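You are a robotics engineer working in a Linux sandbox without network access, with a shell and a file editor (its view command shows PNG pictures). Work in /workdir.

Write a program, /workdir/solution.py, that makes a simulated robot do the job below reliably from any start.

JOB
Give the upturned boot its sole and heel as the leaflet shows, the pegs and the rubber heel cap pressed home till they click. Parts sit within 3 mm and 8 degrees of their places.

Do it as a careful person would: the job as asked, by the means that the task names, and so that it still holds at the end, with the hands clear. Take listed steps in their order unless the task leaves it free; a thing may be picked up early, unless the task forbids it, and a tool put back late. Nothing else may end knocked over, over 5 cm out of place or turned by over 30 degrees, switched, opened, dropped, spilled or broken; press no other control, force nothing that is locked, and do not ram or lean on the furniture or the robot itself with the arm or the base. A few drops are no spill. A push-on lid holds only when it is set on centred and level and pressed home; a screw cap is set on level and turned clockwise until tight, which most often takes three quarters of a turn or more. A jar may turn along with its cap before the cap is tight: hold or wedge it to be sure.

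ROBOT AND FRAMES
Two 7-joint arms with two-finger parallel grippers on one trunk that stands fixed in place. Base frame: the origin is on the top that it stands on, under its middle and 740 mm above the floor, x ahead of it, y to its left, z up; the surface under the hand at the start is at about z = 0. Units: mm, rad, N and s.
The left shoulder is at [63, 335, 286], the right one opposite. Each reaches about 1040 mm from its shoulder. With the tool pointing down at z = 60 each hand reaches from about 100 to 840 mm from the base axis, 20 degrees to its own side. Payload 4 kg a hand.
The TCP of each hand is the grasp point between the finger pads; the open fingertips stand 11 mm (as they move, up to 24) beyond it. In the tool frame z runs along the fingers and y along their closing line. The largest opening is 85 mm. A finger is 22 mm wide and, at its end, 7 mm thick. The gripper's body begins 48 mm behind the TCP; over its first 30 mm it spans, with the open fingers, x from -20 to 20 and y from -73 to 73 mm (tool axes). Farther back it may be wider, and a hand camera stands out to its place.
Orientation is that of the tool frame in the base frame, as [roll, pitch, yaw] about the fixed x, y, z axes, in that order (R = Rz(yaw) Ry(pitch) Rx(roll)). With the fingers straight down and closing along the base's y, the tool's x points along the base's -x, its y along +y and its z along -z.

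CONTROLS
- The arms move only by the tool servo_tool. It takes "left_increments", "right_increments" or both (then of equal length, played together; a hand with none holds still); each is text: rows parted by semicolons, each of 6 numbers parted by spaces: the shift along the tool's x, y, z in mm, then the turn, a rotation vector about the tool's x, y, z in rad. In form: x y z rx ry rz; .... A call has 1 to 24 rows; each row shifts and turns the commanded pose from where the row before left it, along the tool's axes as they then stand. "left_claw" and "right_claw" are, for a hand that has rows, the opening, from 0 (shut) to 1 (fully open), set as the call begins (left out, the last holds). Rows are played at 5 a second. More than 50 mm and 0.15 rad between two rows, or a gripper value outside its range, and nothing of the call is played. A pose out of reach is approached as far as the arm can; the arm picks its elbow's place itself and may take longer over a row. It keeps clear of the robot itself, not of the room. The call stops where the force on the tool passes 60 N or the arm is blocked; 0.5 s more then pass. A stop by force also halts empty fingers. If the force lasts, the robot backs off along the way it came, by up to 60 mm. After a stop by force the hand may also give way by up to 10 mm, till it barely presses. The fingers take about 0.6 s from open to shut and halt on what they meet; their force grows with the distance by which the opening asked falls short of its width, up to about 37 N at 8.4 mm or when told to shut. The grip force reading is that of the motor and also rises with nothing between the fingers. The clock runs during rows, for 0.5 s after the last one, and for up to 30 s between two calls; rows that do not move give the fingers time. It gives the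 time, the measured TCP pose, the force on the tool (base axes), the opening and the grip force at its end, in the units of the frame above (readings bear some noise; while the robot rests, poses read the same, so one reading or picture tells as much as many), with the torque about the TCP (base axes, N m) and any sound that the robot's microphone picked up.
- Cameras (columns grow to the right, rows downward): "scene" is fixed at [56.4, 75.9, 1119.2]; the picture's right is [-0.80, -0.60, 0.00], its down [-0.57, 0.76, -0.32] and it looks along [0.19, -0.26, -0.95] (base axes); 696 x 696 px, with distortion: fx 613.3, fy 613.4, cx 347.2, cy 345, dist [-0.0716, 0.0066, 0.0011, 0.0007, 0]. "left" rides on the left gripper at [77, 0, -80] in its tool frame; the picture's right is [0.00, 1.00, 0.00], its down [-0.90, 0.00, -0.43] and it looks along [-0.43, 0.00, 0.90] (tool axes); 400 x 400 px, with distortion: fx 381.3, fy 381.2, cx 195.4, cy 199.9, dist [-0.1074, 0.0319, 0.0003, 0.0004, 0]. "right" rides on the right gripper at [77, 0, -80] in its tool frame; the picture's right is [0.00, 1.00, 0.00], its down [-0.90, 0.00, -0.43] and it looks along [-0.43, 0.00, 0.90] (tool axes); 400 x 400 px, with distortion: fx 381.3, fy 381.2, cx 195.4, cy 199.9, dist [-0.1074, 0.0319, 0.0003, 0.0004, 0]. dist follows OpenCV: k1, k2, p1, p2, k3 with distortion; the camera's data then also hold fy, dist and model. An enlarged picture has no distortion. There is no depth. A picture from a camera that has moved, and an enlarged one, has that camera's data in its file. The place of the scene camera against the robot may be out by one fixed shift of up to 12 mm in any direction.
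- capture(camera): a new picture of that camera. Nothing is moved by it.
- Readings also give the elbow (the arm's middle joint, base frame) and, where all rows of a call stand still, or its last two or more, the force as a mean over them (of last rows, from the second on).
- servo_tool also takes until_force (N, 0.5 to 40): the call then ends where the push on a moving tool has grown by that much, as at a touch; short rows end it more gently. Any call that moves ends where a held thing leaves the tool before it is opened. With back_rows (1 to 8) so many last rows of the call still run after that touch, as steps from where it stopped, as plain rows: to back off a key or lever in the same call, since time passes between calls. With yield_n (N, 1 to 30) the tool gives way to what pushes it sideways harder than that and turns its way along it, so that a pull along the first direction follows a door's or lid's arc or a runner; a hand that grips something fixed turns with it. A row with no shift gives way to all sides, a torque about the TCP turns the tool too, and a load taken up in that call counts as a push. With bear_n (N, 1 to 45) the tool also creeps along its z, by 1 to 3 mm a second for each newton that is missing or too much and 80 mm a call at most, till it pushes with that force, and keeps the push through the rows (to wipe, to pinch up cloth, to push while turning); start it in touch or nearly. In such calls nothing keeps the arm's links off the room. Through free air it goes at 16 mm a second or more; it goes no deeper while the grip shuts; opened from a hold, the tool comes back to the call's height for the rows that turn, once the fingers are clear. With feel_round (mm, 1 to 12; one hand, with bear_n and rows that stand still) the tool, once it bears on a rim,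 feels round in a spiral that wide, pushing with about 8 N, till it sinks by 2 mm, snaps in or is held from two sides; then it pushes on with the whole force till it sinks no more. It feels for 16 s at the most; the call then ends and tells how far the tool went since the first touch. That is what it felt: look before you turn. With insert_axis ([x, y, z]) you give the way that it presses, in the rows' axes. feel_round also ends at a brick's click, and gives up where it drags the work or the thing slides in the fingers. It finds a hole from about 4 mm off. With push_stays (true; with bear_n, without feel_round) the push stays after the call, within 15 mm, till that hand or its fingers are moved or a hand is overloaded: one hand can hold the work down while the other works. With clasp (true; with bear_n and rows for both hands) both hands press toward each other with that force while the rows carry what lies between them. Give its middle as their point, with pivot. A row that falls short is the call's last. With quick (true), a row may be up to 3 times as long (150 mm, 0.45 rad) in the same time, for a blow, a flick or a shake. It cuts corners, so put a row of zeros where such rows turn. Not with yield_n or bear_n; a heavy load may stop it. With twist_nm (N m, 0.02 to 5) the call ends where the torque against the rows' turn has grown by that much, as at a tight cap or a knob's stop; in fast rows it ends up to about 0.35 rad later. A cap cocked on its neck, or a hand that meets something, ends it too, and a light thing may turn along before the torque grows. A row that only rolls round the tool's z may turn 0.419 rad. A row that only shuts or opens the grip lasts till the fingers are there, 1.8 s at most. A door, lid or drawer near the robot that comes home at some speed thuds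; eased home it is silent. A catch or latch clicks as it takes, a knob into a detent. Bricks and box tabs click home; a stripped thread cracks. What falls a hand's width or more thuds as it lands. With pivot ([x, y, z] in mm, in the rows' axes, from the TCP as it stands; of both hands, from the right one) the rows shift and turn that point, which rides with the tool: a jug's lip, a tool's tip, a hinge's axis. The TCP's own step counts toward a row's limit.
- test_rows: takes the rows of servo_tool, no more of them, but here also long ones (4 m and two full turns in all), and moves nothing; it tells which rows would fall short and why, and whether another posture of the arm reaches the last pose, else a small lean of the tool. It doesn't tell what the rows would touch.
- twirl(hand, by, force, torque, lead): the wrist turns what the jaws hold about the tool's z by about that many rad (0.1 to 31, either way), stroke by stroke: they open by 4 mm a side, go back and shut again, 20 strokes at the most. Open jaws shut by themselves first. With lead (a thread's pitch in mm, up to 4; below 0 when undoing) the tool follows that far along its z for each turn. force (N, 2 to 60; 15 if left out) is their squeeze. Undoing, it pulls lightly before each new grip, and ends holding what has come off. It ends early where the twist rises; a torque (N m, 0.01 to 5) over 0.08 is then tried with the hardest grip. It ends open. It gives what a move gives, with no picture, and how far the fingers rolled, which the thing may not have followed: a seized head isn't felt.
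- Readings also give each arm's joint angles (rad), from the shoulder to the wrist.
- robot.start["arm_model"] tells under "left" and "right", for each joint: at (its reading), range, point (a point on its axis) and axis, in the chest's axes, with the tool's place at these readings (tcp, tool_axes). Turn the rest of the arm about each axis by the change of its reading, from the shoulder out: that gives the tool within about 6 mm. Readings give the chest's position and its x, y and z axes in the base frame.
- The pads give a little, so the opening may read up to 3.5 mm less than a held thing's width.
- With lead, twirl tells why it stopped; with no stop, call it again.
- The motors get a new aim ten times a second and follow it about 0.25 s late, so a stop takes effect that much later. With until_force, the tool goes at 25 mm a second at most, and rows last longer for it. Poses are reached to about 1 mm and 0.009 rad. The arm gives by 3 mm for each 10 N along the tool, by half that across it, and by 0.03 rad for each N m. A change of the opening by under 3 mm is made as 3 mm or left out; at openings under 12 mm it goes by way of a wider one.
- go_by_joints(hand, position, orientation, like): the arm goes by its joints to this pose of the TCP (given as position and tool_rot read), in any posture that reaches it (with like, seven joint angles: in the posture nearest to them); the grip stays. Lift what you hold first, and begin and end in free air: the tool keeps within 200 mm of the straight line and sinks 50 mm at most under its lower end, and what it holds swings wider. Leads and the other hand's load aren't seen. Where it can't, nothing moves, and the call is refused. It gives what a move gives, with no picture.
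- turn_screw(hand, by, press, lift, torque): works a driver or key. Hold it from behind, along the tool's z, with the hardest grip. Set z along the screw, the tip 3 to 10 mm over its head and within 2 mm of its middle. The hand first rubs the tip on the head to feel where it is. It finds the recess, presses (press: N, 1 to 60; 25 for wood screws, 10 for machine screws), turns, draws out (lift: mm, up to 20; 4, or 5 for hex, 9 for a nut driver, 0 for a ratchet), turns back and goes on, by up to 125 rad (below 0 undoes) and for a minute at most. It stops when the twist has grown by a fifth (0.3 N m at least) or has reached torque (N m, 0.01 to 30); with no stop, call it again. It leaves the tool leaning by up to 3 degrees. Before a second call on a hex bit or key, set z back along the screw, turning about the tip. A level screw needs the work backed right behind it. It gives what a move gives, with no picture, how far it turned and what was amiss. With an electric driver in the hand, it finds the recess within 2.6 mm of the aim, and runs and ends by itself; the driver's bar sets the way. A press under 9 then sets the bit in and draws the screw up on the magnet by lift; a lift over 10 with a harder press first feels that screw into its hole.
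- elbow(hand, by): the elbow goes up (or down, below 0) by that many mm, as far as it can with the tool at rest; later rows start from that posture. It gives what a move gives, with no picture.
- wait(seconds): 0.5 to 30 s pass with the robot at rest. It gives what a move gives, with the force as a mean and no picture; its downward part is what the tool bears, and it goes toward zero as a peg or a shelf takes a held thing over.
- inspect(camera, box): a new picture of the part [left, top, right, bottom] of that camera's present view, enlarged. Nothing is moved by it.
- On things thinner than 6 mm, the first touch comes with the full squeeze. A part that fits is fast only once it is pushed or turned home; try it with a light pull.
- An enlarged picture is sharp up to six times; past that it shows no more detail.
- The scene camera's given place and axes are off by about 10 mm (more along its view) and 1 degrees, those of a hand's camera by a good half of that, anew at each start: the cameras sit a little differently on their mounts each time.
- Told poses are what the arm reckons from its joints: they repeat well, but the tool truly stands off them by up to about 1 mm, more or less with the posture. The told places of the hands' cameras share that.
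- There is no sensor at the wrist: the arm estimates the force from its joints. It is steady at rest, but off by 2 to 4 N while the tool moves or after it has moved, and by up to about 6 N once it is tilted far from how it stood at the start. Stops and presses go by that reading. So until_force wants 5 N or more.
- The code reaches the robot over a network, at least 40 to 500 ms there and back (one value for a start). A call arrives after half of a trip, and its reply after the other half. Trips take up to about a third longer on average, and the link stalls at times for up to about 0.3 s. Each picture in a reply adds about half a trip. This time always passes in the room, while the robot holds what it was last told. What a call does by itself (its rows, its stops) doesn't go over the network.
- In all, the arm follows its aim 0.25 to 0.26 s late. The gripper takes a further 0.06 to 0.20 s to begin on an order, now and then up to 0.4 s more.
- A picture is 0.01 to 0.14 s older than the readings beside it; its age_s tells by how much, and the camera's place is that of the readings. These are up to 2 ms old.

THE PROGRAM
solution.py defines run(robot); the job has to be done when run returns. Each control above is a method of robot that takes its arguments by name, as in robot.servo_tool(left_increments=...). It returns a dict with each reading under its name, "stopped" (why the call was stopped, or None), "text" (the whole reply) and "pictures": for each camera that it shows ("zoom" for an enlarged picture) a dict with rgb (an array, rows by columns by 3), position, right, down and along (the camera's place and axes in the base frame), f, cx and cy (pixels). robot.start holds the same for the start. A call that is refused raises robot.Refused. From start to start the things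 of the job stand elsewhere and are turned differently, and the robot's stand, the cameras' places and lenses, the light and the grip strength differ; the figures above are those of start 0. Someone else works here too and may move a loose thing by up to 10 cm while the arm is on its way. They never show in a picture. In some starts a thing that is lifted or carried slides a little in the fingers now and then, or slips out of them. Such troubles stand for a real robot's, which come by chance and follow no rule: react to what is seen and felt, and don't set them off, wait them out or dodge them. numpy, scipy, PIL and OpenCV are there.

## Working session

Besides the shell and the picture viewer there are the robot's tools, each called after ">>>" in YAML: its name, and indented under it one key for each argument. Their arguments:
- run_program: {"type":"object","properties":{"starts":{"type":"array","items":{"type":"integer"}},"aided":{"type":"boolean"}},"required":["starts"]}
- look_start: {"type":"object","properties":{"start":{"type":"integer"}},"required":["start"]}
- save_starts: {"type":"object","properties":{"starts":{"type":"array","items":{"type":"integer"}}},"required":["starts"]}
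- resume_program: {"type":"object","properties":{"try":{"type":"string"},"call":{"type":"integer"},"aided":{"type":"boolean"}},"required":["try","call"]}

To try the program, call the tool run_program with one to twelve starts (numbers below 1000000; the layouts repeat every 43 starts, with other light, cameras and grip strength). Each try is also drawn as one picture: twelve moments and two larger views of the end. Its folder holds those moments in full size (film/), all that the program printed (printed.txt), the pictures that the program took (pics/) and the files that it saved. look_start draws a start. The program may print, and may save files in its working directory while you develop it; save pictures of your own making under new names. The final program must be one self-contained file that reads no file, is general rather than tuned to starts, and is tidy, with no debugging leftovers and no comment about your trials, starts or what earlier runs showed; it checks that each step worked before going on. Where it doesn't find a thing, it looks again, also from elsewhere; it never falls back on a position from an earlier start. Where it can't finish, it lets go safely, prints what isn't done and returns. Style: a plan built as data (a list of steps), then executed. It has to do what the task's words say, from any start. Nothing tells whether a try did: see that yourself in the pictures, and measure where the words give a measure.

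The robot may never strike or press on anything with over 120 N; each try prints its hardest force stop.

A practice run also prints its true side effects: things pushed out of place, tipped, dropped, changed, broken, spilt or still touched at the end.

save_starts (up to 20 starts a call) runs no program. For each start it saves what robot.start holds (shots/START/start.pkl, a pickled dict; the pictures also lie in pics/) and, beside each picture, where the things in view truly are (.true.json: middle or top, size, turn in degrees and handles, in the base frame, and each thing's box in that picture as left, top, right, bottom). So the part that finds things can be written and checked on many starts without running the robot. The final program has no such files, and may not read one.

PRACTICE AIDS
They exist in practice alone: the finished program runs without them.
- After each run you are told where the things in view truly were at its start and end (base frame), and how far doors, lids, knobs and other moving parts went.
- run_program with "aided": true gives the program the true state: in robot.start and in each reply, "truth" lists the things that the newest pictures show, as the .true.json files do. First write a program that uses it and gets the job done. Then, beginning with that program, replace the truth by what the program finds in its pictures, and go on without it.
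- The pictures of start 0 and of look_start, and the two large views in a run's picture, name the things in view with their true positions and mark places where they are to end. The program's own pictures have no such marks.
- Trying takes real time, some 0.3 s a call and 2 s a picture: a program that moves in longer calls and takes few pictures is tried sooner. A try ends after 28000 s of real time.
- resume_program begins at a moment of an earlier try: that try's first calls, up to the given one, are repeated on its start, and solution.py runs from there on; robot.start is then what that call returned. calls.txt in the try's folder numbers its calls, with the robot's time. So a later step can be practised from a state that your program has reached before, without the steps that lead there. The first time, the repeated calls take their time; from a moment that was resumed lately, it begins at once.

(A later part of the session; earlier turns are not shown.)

```bash
cd /workdir; cat dev/k0.py; cat dev/v0.py; cat solution.py
```

```text
import numpy as np, cv2, pickle
from scipy.spatial.transform import Rotation
UP = np.array([0., 0., 1.])
def turn(v): return cv2.Rodrigues(np.asarray(v, float))[0]
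def turn_of(R): return Rotation.from_matrix(R).as_rotvec()
def unit(v): return np.asarray(v,float)/np.linalg.norm(v)
def pose(R=np.eye(3), p=(0, 0, 0)):
    T = np.eye(4); T[:3, :3] = R; T[:3, 3] = p
    return T
def inverse(T): return pose(T[:3, :3].T, -T[:3, :3].T @ T[:3, 3])
def apply(T, P): return np.asarray(P, float) @ T[:3, :3].T + T[:3, 3]
def down(yaw,pitch=0,roll=0):
    c, s = np.cos(yaw), np.sin(yaw)
    return np.array([[c, s, 0], [s, -c, 0], [0, 0, -1.]])@turn([0,pitch,0])@turn([roll,0,0])
class Linkage:
    def __init__(self, model, chest):
        self.zero = np.array(model['at']); self.low, self.high = np.array(model['range']).T
        self.points = np.array(model['point']) + chest; self.axes = np.array(model['axis'])
        self.tool = pose(Rotation.from_matrix(np.array(model['tool_axes']).T).as_matrix(), np.array(model['tcp']) + chest)
    def forward(self, q):
        R, t = np.eye(3), np.zeros(3); points, axes = np.empty((7, 3)), np.empty((7, 3))
        for i in range(7):
            points[i], axes[i] = R @ self.points[i] + t, R @ self.axes[i]
            R = turn(unit(axes[i]) * (q[i] - self.zero[i])) @ R
            t = points[i] - R @ self.points[i]
        return pose(R, t) @ self.tool, points, axes
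    def solve(self, T, margin=0.06):
        d = T[:3, 3] - 300 * T[:3, 2] - self.points[1]
        q = np.array([np.sign(self.axes[0, 2]) * np.arctan2(d[1], d[0]), 0.6, 0, 1.7, 0, 0.84, 0])
        now, _, axes = self.forward(q)
        q[6] = np.arctan2(np.cross(now[:3, 0], T[:3, 0]) @ axes[6], now[:3, 0] @ T[:3, 0])
        low, high = self.low + margin, self.high - margin
        low[6]+=0.15; high[6]-=0.15
        for step in range(80):
            q = np.clip(q, low, high)
            now, points, axes = self.forward(q)
            e = np.r_[(T[:3, 3] - now[:3, 3]) / 300, cv2.Rodrigues(T[:3, :3] @ now[:3, :3].T)[0].ravel()]
            J = np.c_[np.cross(axes, now[:3, 3] - points) / 300, axes].T
            pull = np.array([0, 0, 1, 0, 0.3, 0, 0]) * 1e-3+1e-9
            H = J.T @ J + np.diag(pull + 2e-4); g = J.T @ e - pull * q
            dq = np.linalg.solve(H, g)
            free = ~(((q <= low) & (dq < 0)) | ((q >= high) & (dq > 0)))
            if not free.all():
                dq[:] = 0; dq[free] = np.linalg.solve(H[np.ix_(free, free)], g[free])
            size = np.abs(dq).max()
            if size < 1e-3: break
            q = q + dq * min(1, 0.4 / size)
        return np.clip(q,low,high) if np.linalg.norm(e) < 0.006 else None
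class Hand:
    def __init__(s,robot,name):
        s.robot,s.name=robot,name; st=robot.start
        s.link=Linkage(st['arm_model'][name],np.array(st['chest position'])); s.read(st); s.aim=s.T.copy()
        c=st['pictures'][name]; s.mount=inverse(s.T)@pose(np.c_[c['right'],c['down'],c['along']],c['position'])
    def read(s,r):
        s.r=r; s.T=pose(Rotation.from_euler('xyz',r[s.name+'_tool_rot']).as_matrix(),r[s.name+'_position']); s.q=np.array(r[s.name+'_joint angles'])
    def rows(s,T,step=40,rs=0.13):
        d=T[:3,3]-s.aim[:3,3]; dv=turn_of(s.aim[:3,:3].T@T[:3,:3])
        n=int(max(1,np.ceil(np.linalg.norm(d)/step),np.ceil(np.linalg.norm(dv)/rs)))
        return [np.r_[(s.aim[:3,:3]@turn(dv*i/n)).T@d/n,dv/n] for i in range(n)]
    def line(s,T,step=40,still=0,claw=None,**kw):
        rows=s.rows(T,step)+[np.zeros(6)]*still; A=s.aim.copy()
        if claw is not None: kw[s.name+'_claw']=claw
        for i in range(0,len(rows),24):
            r=s.robot.servo_tool(**{s.name+'_increments':';'.join(' '.join('%.5f'%v for v in r) for r in rows[i:i+24])},**kw); s.read(r)
            if r['stopped']:
                if 'now lies on' in r['stopped']:
                    d=unit(T[:3,3]-A[:3,3]); s.aim=pose(T[:3,:3],A[:3,3]+d*((s.T[:3,3]-A[:3,3])@d))
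                else: print('STOP',r['stopped']); s.aim=s.T.copy()
                return r
        s.aim=T.copy(); return r
    def joints(s,T):
        q=s.link.solve(T)
        if q is None: print('no IK',T[:3,3]); return None
        try: r=s.robot.go_by_joints(hand=s.name,position=T[:3,3].tolist(),orientation=Rotation.from_matrix(T[:3,:3]).as_euler('xyz').tolist(),like=q.tolist())
        except s.robot.Refused as e: print('refused',e); return None
        s.read(r); s.aim=T.copy() if not r['stopped'] else s.T.copy()
        print('J %.1f'%r['t'],T[:3,3].round(0),'err',(s.T[:3,3]-T[:3,3]).round(1),turn_of(T[:3,:3].T@s.T[:3,:3]).round(3),'dq',(s.q-q).round(2),r['stopped'] or '')
        return r
    def view_pose(s,P,R,d): return pose(R,np.array(P)-R@(s.mount[:3,3]+d*s.mount[:3,2]))
    def zoom(s,P,size,lens):
        C=s.T@s.mount; c=apply(inverse(C),P); u,v=lens['f']*c[:2]/c[2]+[lens['cx'],lens['cy']]; h=max(34,lens['f']*size/2/c[2])
        h=min(h,200);u=np.clip(u,h,400-h);v=np.clip(v,h,400-h)
        return s.robot.inspect(camera=s.name,box=[int(u-h),int(v-h),int(u-h)+int(2*h),int(v-h)+int(2*h)])
import numpy as np, cv2, pickle
from scipy.ndimage import gaussian_filter1d
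from k0 import *
def nudge(v): return pose(turn(v[3:]),v[:3])
class Pic:
    def __init__(s,d):
        s.rgb=d['rgb'].astype(np.float32); s.d=d
        R=Rotation.from_matrix(np.c_[d['right'],d['down'],d['along']]).as_matrix()
        s.told=pose(R,d['position']); s.f=np.array([d['f'],d.get('fy',d['f'])]); s.c=np.array([d['cx'],d['cy']])-0.5; s.dist=np.array(d.get('dist',np.zeros(5)))
        s.fix=np.eye(4)
    @property
    def cam(s): return s.told@s.fix
    def proj(s,P,cam=None):
        c=apply(inverse(s.cam if cam is None else cam),P); x,y=c[...,0]/c[...,2],c[...,1]/c[...,2]
        k1,k2,p1,p2,_=s.dist; r=x*x+y*y; g=1+k1*r+k2*r*r
        return np.stack([x*g+2*p1*x*y+p2*(r+2*x*x),y*g+p1*(r+2*y*y)+2*p2*x*y],-1)*s.f+s.c
    def ray(s,uv):
        K=np.array([[s.f[0],0,s.c[0]],[0,s.f[1],s.c[1]],[0,0,1]])
        xy=cv2.undistortPoints(np.asarray(uv,float).reshape(-1,1,2),K,s.dist).reshape(-1,2)
        return np.c_[xy,np.ones(len(xy))]@s.cam[:3,:3].T
    def onplane(s,uv,z):
        r=s.ray(uv); o=s.cam[:3,3]; return o+r*((z-o[2])/r[:,2])[:,None]
def edges(pic,P,Tn,N,w,reach,span=0.6):
    "P points, Tn tangents, N outward; signal w falls outward"
    uv=pic.proj(P); t=pic.proj(P+0.1*Tn)-uv; scale=pic.f[0]/np.linalg.norm(P-pic.cam[:3,3],axis=1).mean()
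    tl=np.linalg.norm(t,axis=1,keepdims=True); t=t/tl; n=np.c_[t[:,1],-t[:,0]]
    n*=np.sign(np.sum(n*(pic.proj(P+0.1*N)-uv),1))[:,None]
    r=max(3,reach*scale); s=np.arange(-np.ceil(r)-3,np.ceil(r)+3.1,0.5); a=np.linspace(-1,1,5)*max(1,span*scale)
    g=uv[:,None,None]+s[None,:,None,None]*n[:,None,None]+a[None,None,:,None]*t[:,None,None]
    h,wd=pic.rgb.shape[:2]; ok=((g>=0)&(g<=wd-1)).all((1,2,3))
    sig=pic.rgb@np.float32(w)
    pr=cv2.remap(sig,g.reshape(len(P),-1,2).astype(np.float32),None,cv2.INTER_CUBIC).reshape(len(P),len(s),5).mean(2)
    d=-gaussian_filter1d(pr,2.0,axis=1,order=1,mode='nearest')*2
    sc=d*np.exp(-0.5*(s/r)**2); sc[:,:5]=-1; sc[:,-5:]=-1
    k=sc.argmax(1); i=np.arange(len(P))
    for _ in range(2): k=k+(d[i,k+1]>d[i,k])-0-(1*((d[i,k-1]>d[i,k])&(d[i,k+1]<=d[i,k])))
    l,m,rr=d[i,k-1],d[i,k],d[i,k+1]; off=np.clip(0.5*(l-rr)/np.minimum(l-2*m+rr,-1e-6),-1,1)
    return uv+(s[k]+0.5*off)[:,None]*n,n,m*ok,scale
def circle(c,r,n=24,hole=True):
    a=np.arange(n)*2*np.pi/n; N=np.c_[np.cos(a),np.sin(a),0*a]
    return np.array(c)+r*N,np.c_[-N[:,1],N[:,0],0*a],-N if hole else N
import numpy as np, cv2, pickle
from scipy.spatial.transform import Rotation
UP = np.array([0., 0., 1.])
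def turn(v): return cv2.Rodrigues(np.asarray(v, float))[0]
def turn_of(R): return Rotation.from_matrix(R).as_rotvec()
def unit(v): return np.asarray(v,float)/np.linalg.norm(v)
def pose(R=np.eye(3), p=(0, 0, 0)):
    T = np.eye(4); T[:3, :3] = R; T[:3, 3] = p
    return T
def inverse(T): return pose(T[:3, :3].T, -T[:3, :3].T @ T[:3, 3])
def apply(T, P): return np.asarray(P, float) @ T[:3, :3].T + T[:3, 3]
def down(yaw,pitch=0,roll=0):
    c, s = np.cos(yaw), np.sin(yaw)
    return np.array([[c, s, 0], [s, -c, 0], [0, 0, -1.]])@turn([0,pitch,0])@turn([roll,0,0])
class Linkage:
    def __init__(self, model, chest):
        self.zero = np.array(model['at']); self.low, self.high = np.array(model['range']).T
        self.points = np.array(model['point']) + chest; self.axes = np.array(model['axis'])
        self.tool = pose(Rotation.from_matrix(np.array(model['tool_axes']).T).as_matrix(), np.array(model['tcp']) + chest)
    def forward(self, q):
        R, t = np.eye(3), np.zeros(3); points, axes = np.empty((7, 3)), np.empty((7, 3))
        for i in range(7):
            points[i], axes[i] = R @ self.points[i] + t, R @ self.axes[i]
            R = turn(unit(axes[i]) * (q[i] - self.zero[i])) @ R
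            t = points[i] - R @ self.points[i]
        return pose(R, t) @ self.tool, points, axes
    def solve(self, T, margin=0.06):
        d = T[:3, 3] - 300 * T[:3, 2] - self.points[1]
        q = np.array([np.sign(self.axes[0, 2]) * np.arctan2(d[1], d[0]), 0.6, 0, 1.7, 0, 0.84, 0])
        now, _, axes = self.forward(q)
        q[6] = np.arctan2(np.cross(now[:3, 0], T[:3, 0]) @ axes[6], now[:3, 0] @ T[:3, 0])
        low, high = self.low + margin, self.high - margin
        low[6]+=0.15; high[6]-=0.15
        for step in range(80):
            q = np.clip(q, low, high)
            now, points, axes = self.forward(q)
            e = np.r_[(T[:3, 3] - now[:3, 3]) / 300, cv2.Rodrigues(T[:3, :3] @ now[:3, :3].T)[0].ravel()]
            J = np.c_[np.cross(axes, now[:3, 3] - points) / 300, axes].T
            pull = np.array([0, 0, 1, 0, 0.3, 0, 0]) * 1e-3+1e-9
            H = J.T @ J + np.diag(pull + 2e-4); g = J.T @ e - pull * q
            dq = np.linalg.solve(H, g)
            free = ~(((q <= low) & (dq < 0)) | ((q >= high) & (dq > 0)))
            if not free.all():
                dq[:] = 0; dq[free] = np.linalg.solve(H[np.ix_(free, free)], g[free])
            size = np.abs(dq).max()
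            if size < 1e-3: break
            q = q + dq * min(1, 0.4 / size)
        return np.clip(q,low,high) if np.linalg.norm(e) < 0.006 else None
class Hand:
    def __init__(s,robot,name):
        s.robot,s.name=robot,name; st=robot.start
        s.link=Linkage(st['arm_model'][name],np.array(st['chest position'])); s.read(st); s.aim=s.T.copy()
        c=st['pictures'][name]; s.mount=inverse(s.T)@pose(np.c_[c['right'],c['down'],c['along']],c['position'])
    def read(s,r):
        s.r=r; s.T=pose(Rotation.from_euler('xyz',r[s.name+'_tool_rot']).as_matrix(),r[s.name+'_position']); s.q=np.array(r[s.name+'_joint angles'])
    def rows(s,T,step=40,rs=0.13):
        d=T[:3,3]-s.aim[:3,3]; dv=turn_of(s.aim[:3,:3].T@T[:3,:3])
        n=int(max(1,np.ceil(np.linalg.norm(d)/step),np.ceil(np.linalg.norm(dv)/rs)))
        return [np.r_[(s.aim[:3,:3]@turn(dv*i/n)).T@d/n,dv/n] for i in range(n)]
    def line(s,T,step=40,still=0,claw=None,**kw):
        rows=s.rows(T,step)+[np.zeros(6)]*still; A=s.aim.copy()
        if claw is not None: kw[s.name+'_claw']=claw
        for i in range(0,len(rows),24):
            r=s.robot.servo_tool(**{s.name+'_increments':';'.join(' '.join('%.5f'%v for v in r) for r in rows[i:i+24])},**kw); s.read(r)
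            if r['stopped']:
                if 'now lies on' in r['stopped']:
                    d=unit(T[:3,3]-A[:3,3]); s.aim=pose(T[:3,:3],A[:3,3]+d*((s.T[:3,3]-A[:3,3])@d))
                else: print('STOP',r['stopped']); s.aim=s.T.copy()
                return r
        s.aim=T.copy(); return r
    def joints(s,T):
        q=s.link.solve(T)
        if q is None: print('no IK',T[:3,3]); return None
        try: r=s.robot.go_by_joints(hand=s.name,position=T[:3,3].tolist(),orientation=Rotation.from_matrix(T[:3,:3]).as_euler('xyz').tolist(),like=q.tolist())
        except s.robot.Refused as e: print('refused',e); return None
        s.read(r); s.aim=T.copy() if not r['stopped'] else s.T.copy()
        if r['stopped']: print(r['stopped'])
        return r
    def view_pose(s,P,R,d): return pose(R,np.array(P)-R@(s.mount[:3,3]+d*s.mount[:3,2]))
    def zoom(s,P,size,lens):
        C=s.T@s.mount; c=apply(inverse(C),P); u,v=lens['f']*c[:2]/c[2]+[lens['cx'],lens['cy']]; h=max(34,lens['f']*size/2/c[2])
        h=min(h,200);u=np.clip(u,h,400-h);v=np.clip(v,h,400-h)
        return s.robot.inspect(camera=s.name,box=[int(u-h),int(v-h),int(u-h)+int(2*h),int(v-h)+int(2*h)])
def run(robot):
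    L=Hand(robot,'left'); R=Hand(robot,'right'); data=[]
    def look(H,P,yaw,pitch):
        if H.joints(pose(down(np.radians(yaw),np.radians(pitch)),P)):
            data.append(dict(robot.capture(camera=H.name)['pictures'][H.name],kind=H.name,T=H.T.copy()))
    look(L,[400,130,470],0,10)
    look(R,[310,-280,470],0,20)
    look(L,[330,230,470],-90,12)
    look(R,[330,-120,470],0,10)
    pickle.dump(data,open('data.pkl','wb'))
```

```bash
cd /workdir; cat dev/fit3.py; cat dev/fit2.py; cat dev/fit4.py; cat dev/vd.py; cat dev/mont.py; ls dev runs
```

```text
import sys; sys.path.insert(0,'dev')
from fit2 import *
C0=np.array([(-12.2,0),(-10.6,-9),(-5,-15.5),(5,-20.5),(20,-23.6),(40,-25.4),(58,-26.6),(76,-28.4),(94,-29.8),(112,-30),(130,-28),(146,-23.3),(158,-17.3),(166,-10),(170.6,0),(170,10),(165,19),(156,25.6),(142,30.3),(126,31.7),(110,31),(94,28.8),(78,26.3),(66,25),(56,24.7),(40,24.6),(20,23.4),(5,20.5),(-5,15.5),(-10.6,9)],float)
def spline(C,n,grow=0):
    Cc=np.r_[C,C[:1]]; t=np.r_[0,np.cumsum(np.linalg.norm(np.diff(Cc,axis=0),axis=1))]; s=CubicSpline(t,Cc,bc_type='periodic')
    u=np.arange(n)*t[-1]/n; T=s(u,1); T/=np.linalg.norm(T,axis=1,keepdims=True); N=np.c_[T[:,1],-T[:,0]]
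    return s(u)+grow*N,T,N
def rrect(x0,x1,y0,y1,r,ns=8,nc=3):
    P=[];N=[]
    cs=[(x1-r,y0+r),(x1-r,y1-r),(x0+r,y1-r),(x0+r,y0+r)]
    for i,c in enumerate(cs):
        for a in (i-1+(np.arange(nc)+0.5)/nc)*np.pi/2:
            n=np.array([np.cos(a),np.sin(a)]); P.append(c+r*n); N.append(n)
        a=i*np.pi/2; n=np.array([np.cos(a),np.sin(a)])
        for f in (np.arange(ns)+0.5)/ns: P.append(np.array(c)*(1-f)+np.array(cs[(i+1)%4])*f+r*n); N.append(n)
    N=np.array(N); return np.array(P),np.c_[-N[:,1],N[:,0]],N
def lift3(c,zf):
    P,T,N=c; z=zf(P[:,0]); dz=(zf(P[:,0]+0.01)-z)/0.01
    return np.c_[P,z],np.c_[T,T[:,0]*dz],np.c_[N,N[:,0]*dz]
def cat(cs): return [np.vstack([c[i] for c in cs]) for i in range(3)]
def holes(r,z=0,dx=0): return cat([circle([x+dx,y,z],r,16) for x,y in((0,0),(22,12),(22,-12))])
def bundle(groups,model,x,T0,w,reaches,sig=(0.3,0.001),prior=None):
    "groups: list of lists of pics sharing a nuisance; model(x)->(P,T,N,thick)"
    nx=len(x); z=np.r_[x,np.zeros(6+6*len(groups))]; z0=z.copy()
    for reach in reaches:
        P,Tn,N,th=model(z[:nx]); T=T0@nudge(z[nx:nx+6]); obs=[]
        for gi,g in enumerate(groups):
            for p in g:
                Tg=T@nudge(z[nx+6+6*gi:][:6]); W=apply(Tg,P); Nw=N@Tg[:3,:3].T
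                facing=np.sum(Nw*(p.cam[:3,3]-W),1)>0
                low=facing*(th>0); W=apply(Tg,P-np.outer(low*th,UP))
                e,n,m,sc=edges(p,W,Tn@Tg[:3,:3].T,Nw,w,reach)
                ok=(m>0.25*np.percentile(m,80))&(m>0.5)&~(facing&(th<0))
                obs.append((gi,p,e[ok],n[ok],ok,sc,low))
        def res(z):
            P,Tn,N,th=model(z[:nx]); T=T0@nudge(z[nx:nx+6]); out=[]
            for gi,p,e,n,ok,sc,low in obs:
                W=apply(T@nudge(z[nx+6+6*gi:][:6]),(P-np.outer(low*th,UP))[ok])
                out.append(np.sum((p.proj(W)-e)*n,1)/sc/(0.08 if p.d['kind']=='zoom' else 0.25))
            out.append((z[nx+6:].reshape(-1,6)/np.repeat(sig,3)).ravel()*3); out.append((z-z0)[:nx]*0.05)
            if prior: out.append(prior(z[:nx],z[nx:nx+6]))
            return np.concatenate(out)
        r=least_squares(res,z,loss='soft_l1',max_nfev=12,x_scale='jac'); z=r.x
    print('rms',np.median(np.abs(r.fun)).round(2),len(r.fun))
    return z[:nx],T0@nudge(z[nx:nx+6])
def normals(C):
    T=np.roll(C,-1,0)-np.roll(C,1,0); T/=np.linalg.norm(T,axis=1,keepdims=True); return np.c_[T[:,1],-T[:,0]]
if __name__=='__main__':
    pics=load(D['boot'],FR); groups=[pics[i+1:i+4] for i in range(0,48,4)]
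    def model(x):
        C=C0+normals(C0)*x[15:,None]; k=[39.3,94,141,x[0],x[1]]; zf=lambda X:prof(X,k)
        o=lift3(spline(C,120),zf); a=lift3(rrect(*x[2:7]),zf); b=lift3(rrect(*x[7:12]),zf); h=holes(x[12])
        a=(a[0],a[1],-a[2]); b=(b[0],b[1],-b[2])
        P,T,N=cat([o,a,b,h]); th=np.zeros(len(P)); th[:120]=-1
        return P,T,N,th
    x=np.r_[9.5,0.15,40.7,92.6,-7,7,3,96.2,139.8,-17,24.7,8,3.3,0,0,np.zeros(len(C0))]
    x,T=bundle(groups,model,x,B,[1,0,0],(1.5,0.6,0.4))
    print(x[:13].round(3)); print(T.round(4)); C=C0+normals(C0)*x[15:,None]; print(C.round(1).tolist())
    pickle.dump((x,T,C),open('dev/boot17.pkl','wb'))
import sys; sys.path.insert(0,'dev')
from v0 import *
from vd import sheet
from scipy.optimize import least_squares
from scipy.interpolate import CubicSpline
np.set_printoptions(linewidth=200,suppress=True)
D=pickle.load(open('runs/008_start17/data.pkl','rb')); E=pickle.load(open('runs/009_start17/data.pkl','rb'))
FR=np.load('dev/fix17right.npy'); FL=np.load('dev/fix17left.npy'); H=np.load('dev/holes17right.npy')
def load(ds,F):
    out=[Pic(d) for d in ds]
    for p in out: p.fix=F
    return out
ex=unit(H[1:].mean(0)-H[0]); B=pose(turn([0,0,np.arctan2(ex[1],ex[0])]),H[0])
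def prof(x,k): return np.interp(x,[-50,k[0],k[1],k[2],k[2]+100],[0,0,k[3],k[3],k[3]-100*k[4]])
def ortho(p,T,zf,xr,yr,s=0.2):
    X,Y=np.meshgrid(np.arange(*xr,s),np.arange(yr[1],yr[0],-s)); uv=p.proj(apply(T,np.stack([X,Y,zf(X)],-1))).astype(np.float32)
    im=cv2.remap(p.rgb,uv[...,0],uv[...,1],cv2.INTER_CUBIC)
    return im
if __name__=='__main__':
    pics=load(D['boot'],FR); k=[37,95,145,10,0.15]; ims=[]
    for a in (4,32,0,28):
        im=0*ortho(pics[a],B,lambda x:prof(x,k),(-20,180),(-40,40))
        for j in (0,3,2,1):
            o=ortho(pics[a+j],B,lambda x:prof(x,k),(-20,180),(-40,40)); m=cv2.erode((o.sum(2)>0).astype(np.uint8),np.ones((7,7)))>0; im[m]=o[m]
        im[::50,::5]=200; im[::5,::50]=200
        ims.append(im)
    sheet(ims,'pics/a.png',2,1000)
import sys; sys.path.insert(0,'dev')
from fit3 import *
xb,TB,C=pickle.load(open('dev/boot17.pkl','rb')); K=[39.3,94,141,9.42,0.136]
def place(c,yaw,tilt,ctr):
    R=turn([0,0,np.radians(yaw)])@turn([0,np.radians(tilt),0]); return pose(R,np.array(c)-R@ctr)
ims=[]
def draw(p,T,P):
    im=p.rgb.copy()
    for u in p.proj(apply(T,P)): cv2.circle(im,tuple(np.round(u*8).astype(int).tolist()),6,(0,255,255),-1,cv2.LINE_AA,3)
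    ims.append(im)
def sole(x):
    zf=lambda X:prof(X,[39.3,94,141,x[3],x[4]])+x[1]
    P,T,N=cat([lift3(spline(C,100,x[0]),zf),holes(x[2],x[1])]); th=np.zeros(len(P)); th[:100]=x[1]
    return P,T,N,th
pics=load(D['midsole'],FR); g=[pics[i:i+3] for i in range(0,15,3)]
x,T=bundle(g,sole,np.array([1.3,3,3.5,9.4,0.136]),place([174,90,5],-56,2,[79.3,0.7,7]),[1,-0.5,-0.5],(3,1.5,0.6)); print('mid',x.round(3),T.round(3),apply(T,[79.3,0.7,7])); draw(pics[1],T,sole(x)[0]);draw(pics[14],T,sole(x)[0])
pics=load(E['outsole'],FL); g=[pics[i:i+3] for i in range(0,15,3)]
def sole2(x):
    P,T,N,th=sole(x); N[100:]*=1; return P[:100],T[:100],N[:100],th[:100]
x,T=bundle(g,sole2,np.array([1.3,4,3.5,9.4,0.136]),place([291,307,12],52,-3,[79.3,0.7,7]),[0,-1,0],(4,2,0.8)); print('out',x.round(3),T.round(3),apply(T,[79.3,0.7,7])); draw(pics[1],T,sole(x)[0]);draw(pics[14],T,sole(x)[0])
def heel(grow,cut,z):
    P,T,N=spline(C,200,grow); i=np.r_[np.arange(150,200),np.arange(0,50)]; i=i[P[i,0]<33]
    y0=np.interp(cut,P[:60,0],P[:60,1]); y1=np.interp(cut,P[:140:-1,0],P[:140:-1,1])
    i=np.r_[np.arange(176,200),np.arange(0,25)]
    f=np.linspace(0.08,0.92,12); Q=np.c_[cut+0*f,y0+(y1-y0)*f]
    return lift3((np.r_[P[i],Q],np.r_[T[i],np.tile([0,1],(12,1))],np.r_[N[i],np.tile([1,0],(12,1))]),lambda X:0*X+z),y1-y0
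for n,c,w in (('brown',[465,-338],[1,0,-1]),('cream',[473,-169],[1,0,-0.5]),('red',[469,-254],[1,0,-1]),('cap',[365,-335],[0,-0.5,-0.5])):
    pics=load(D[n],FR)
    def m(x):
        o,wd=heel(x[0],x[3],x[1]); P,T,N=cat([o,holes(x[2],x[1])]) if n!='cap' else o; th=np.zeros(len(P)); th[:len(o[0])]=x[1]
        return P,T,N,th
    x,T=bundle([[p] for p in pics],m,np.array([0,7 if n=='cap' else 4.5,3.5,36]),place(c+[17],-93,0,[12,0,0]),w,(3,1.5,0.6),prior=lambda x,v:v[3:5]*3000)
    print(n,x.round(2),'width',heel(x[0],x[3],0)[1].round(2),T[:3,3].round(2),np.degrees(np.arctan2(T[1,0],T[0,0])).round(2)); draw(pics[3],T,m(x)[0])
for n,c,w,x0 in (('cork',[369,-250],[1,0,-1],[21,20,7,4]),('shank',[373,-165],[0.3,0.4,0.3],[25,6,2,1.5])):
    pics=load(D[n],FR)
    def m(x):
        P,T,N=lift3(rrect(-x[0],x[0],-x[1],x[1],x[2]),lambda X:0*X+x[3]); return P,T,N,np.full(len(P),x[3] if n=='cork' else 0)
    x,T=bundle([[p] for p in pics],m,np.array(x0,float),place(c+[17],-93,0,[0,0,0]),w,(2,1,0.6),prior=lambda x,v:v[3:5]*3000)
    print(n,x.round(2),T[:3,3].round(2),np.degrees(np.arctan2(T[1,0],T[0,0])).round(2)); draw(pics[3],T,m(x)[0])
sheet(ims,'pics/a.png',5,380)
import pickle,sys,numpy as np,cv2
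def sheet(ims,out,cols,sz=400,gain=1.3):
    ims=[cv2.resize(np.clip(i*gain,0,255).astype(np.uint8),(sz,int(sz*i.shape[0]/i.shape[1])),interpolation=cv2.INTER_CUBIC) for i in ims]
    while len(ims)%cols: ims.append(0*ims[0])
    cv2.imwrite(out,np.vstack([np.hstack(ims[k:k+cols]) for k in range(0,len(ims),cols)])[...,::-1])
import sys,glob
from PIL import Image, ImageDraw
import os
def mont(files,out,cols,sz):
    ims=[]
    for f in files:
        im=Image.open(f).convert('RGB'); im=im.resize((sz,int(sz*im.height/im.width)),Image.LANCZOS)
        ImageDraw.Draw(im).text((4,4),os.path.basename(f),fill=(255,0,0)); ims.append(im)
    h=max(i.height for i in ims)
    rows=(len(ims)+cols-1)//cols
    M=Image.new('RGB',(cols*sz,rows*h))
    for k,im in enumerate(ims): M.paste(im,((k%cols)*sz,(k//cols)*h))
    M.save(out)
if __name__=='__main__':
    mont(sys.argv[4:],sys.argv[1],int(sys.argv[2]),int(sys.argv[3]))
dev:
base0.py
boot17.pkl
fit1.py
fit2.py
fit3.py
fit4.py
fix17.npy
fix17left.npy
fix17right.npy
holes17.npy
holes17left.npy
holes17right.npy
k0.py
mont.py
ortho_scene.py
v0.py
vd.py

runs:
002_start1
005_start4
006_start4
007_start17
008_start17
009_start17
010_start12
010_start2
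010_start33
010_start41
010_start7
010_start9
```

```bash
cd /workdir; python3 dev/mont.py pics/a.png 4 380 runs/010_start{2,7,9}/pics/00[1-9]*.png; python3 dev/mont.py pics/b.png 4 380 runs/010_start{12,33,41}/pics/00[1-9]*.png; ls runs/010_start2/pics; cat shots/17/pics/000_scene.true.json | head -c 2500
```

```text
000_left.json
000_left.png
000_right.json
000_right.png
000_scene.json
000_scene.png
003_left.json
003_left.png
006_right.json
006_right.png
009_left.json
009_left.png
011_right.json
011_right.png
{"time_s": 0.0, "things": [{"name": "leather midsole", "centre": [174.0, 90.0, 5.0], "size": [186.0, 65.0, 14.0], "yaw": -56.0, "tilt": 2, "foot_top_z": [-5.0, 16.0], "box": [207, 375, 317, 426]}, {"name": "rubber outsole", "centre": [292.0, 308.0, 12.0], "size": [186.0, 65.0, 14.0], "yaw": 52.0, "tilt": 4, "foot_top_z": [-1.0, 26.0], "box": [139, 251, 206, 343]}, {"name": "brown heel lift", "centre": [465.0, -338.0, 19.0], "size": [49.0, 51.0, 4.0], "yaw": -93.0, "tilt": 0, "foot_top_z": [17.0, 22.0], "box": [546, 315, 579, 348]}, {"name": "cream heel lift", "centre": [473.0, -169.0, 19.0], "size": [48.0, 50.0, 4.0], "yaw": -93.0, "tilt": 0, "foot_top_z": [17.0, 22.0], "box": [453, 279, 485, 309]}, {"name": "red heel lift", "centre": [469.0, -254.0, 19.0], "size": [48.0, 48.0, 4.0], "yaw": -93.0, "tilt": 0, "foot_top_z": [17.0, 22.0], "box": [500, 297, 532, 327]}, {"name": "steel shank", "centre": [373.0, -165.0, 19.0], "size": [50.0, 12.0, 4.0], "yaw": -93.0, "tilt": 0, "foot_top_z": [17.0, 21.0], "box": [432, 335, 461, 352]}, {"name": "cork filler", "centre": [369.0, -250.0, 19.0], "size": [42.0, 40.0, 4.0], "yaw": -93.0, "tilt": 0, "foot_top_z": [17.0, 21.0], "box": [480, 348, 509, 377]}, {"name": "beech peg", "centre": [240.0, -117.0, 21.0], "size": [6.0, 6.0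, 34.0], "yaw": -87.0, "tilt": 0, "foot_top_z": [4.0, 39.0], "box": [391, 403, 395, 409]}, {"name": "beech peg", "centre": [242.0, -157.0, 21.0], "size": [6.0, 6.0, 34.0], "yaw": -87.0, "tilt": 0, "foot_top_z": [4.0, 39.0], "box": [414, 410, 419, 416]}, {"name": "beech peg", "centre": [244.0, -197.0, 21.0], "size": [6.0, 6.0, 34.0], "yaw": -87.0, "tilt": 0, "foot_top_z": [4.0, 39.0], "box": [438, 417, 443, 424]}, {"name": "rubber heel cap", "centre": [365.0, -335.0, 21.0], "size": [47.0, 47.0, 7.0], "yaw": -93.0, "tilt": 0, "foot_top_z": [17.0, 24.0], "box": [528, 368, 560, 400]}, {"name": "leaflet", "centre": [641.0, 67.0, 133.0], "size": [420.0, 193.0, 265.0], "yaw": -90.0, "tilt": 0, "foot_top_z": [0.0, 265.0], "box": [246, 43, 522, 254]}, {"name": "spindle", "centre": [396.0, -806.0, 24.0], "size": [240.0, 26.0, 26.0], "yaw": -90.0, "tilt": 9, "foot_top_z": [9.0, 39.0]}]}
```

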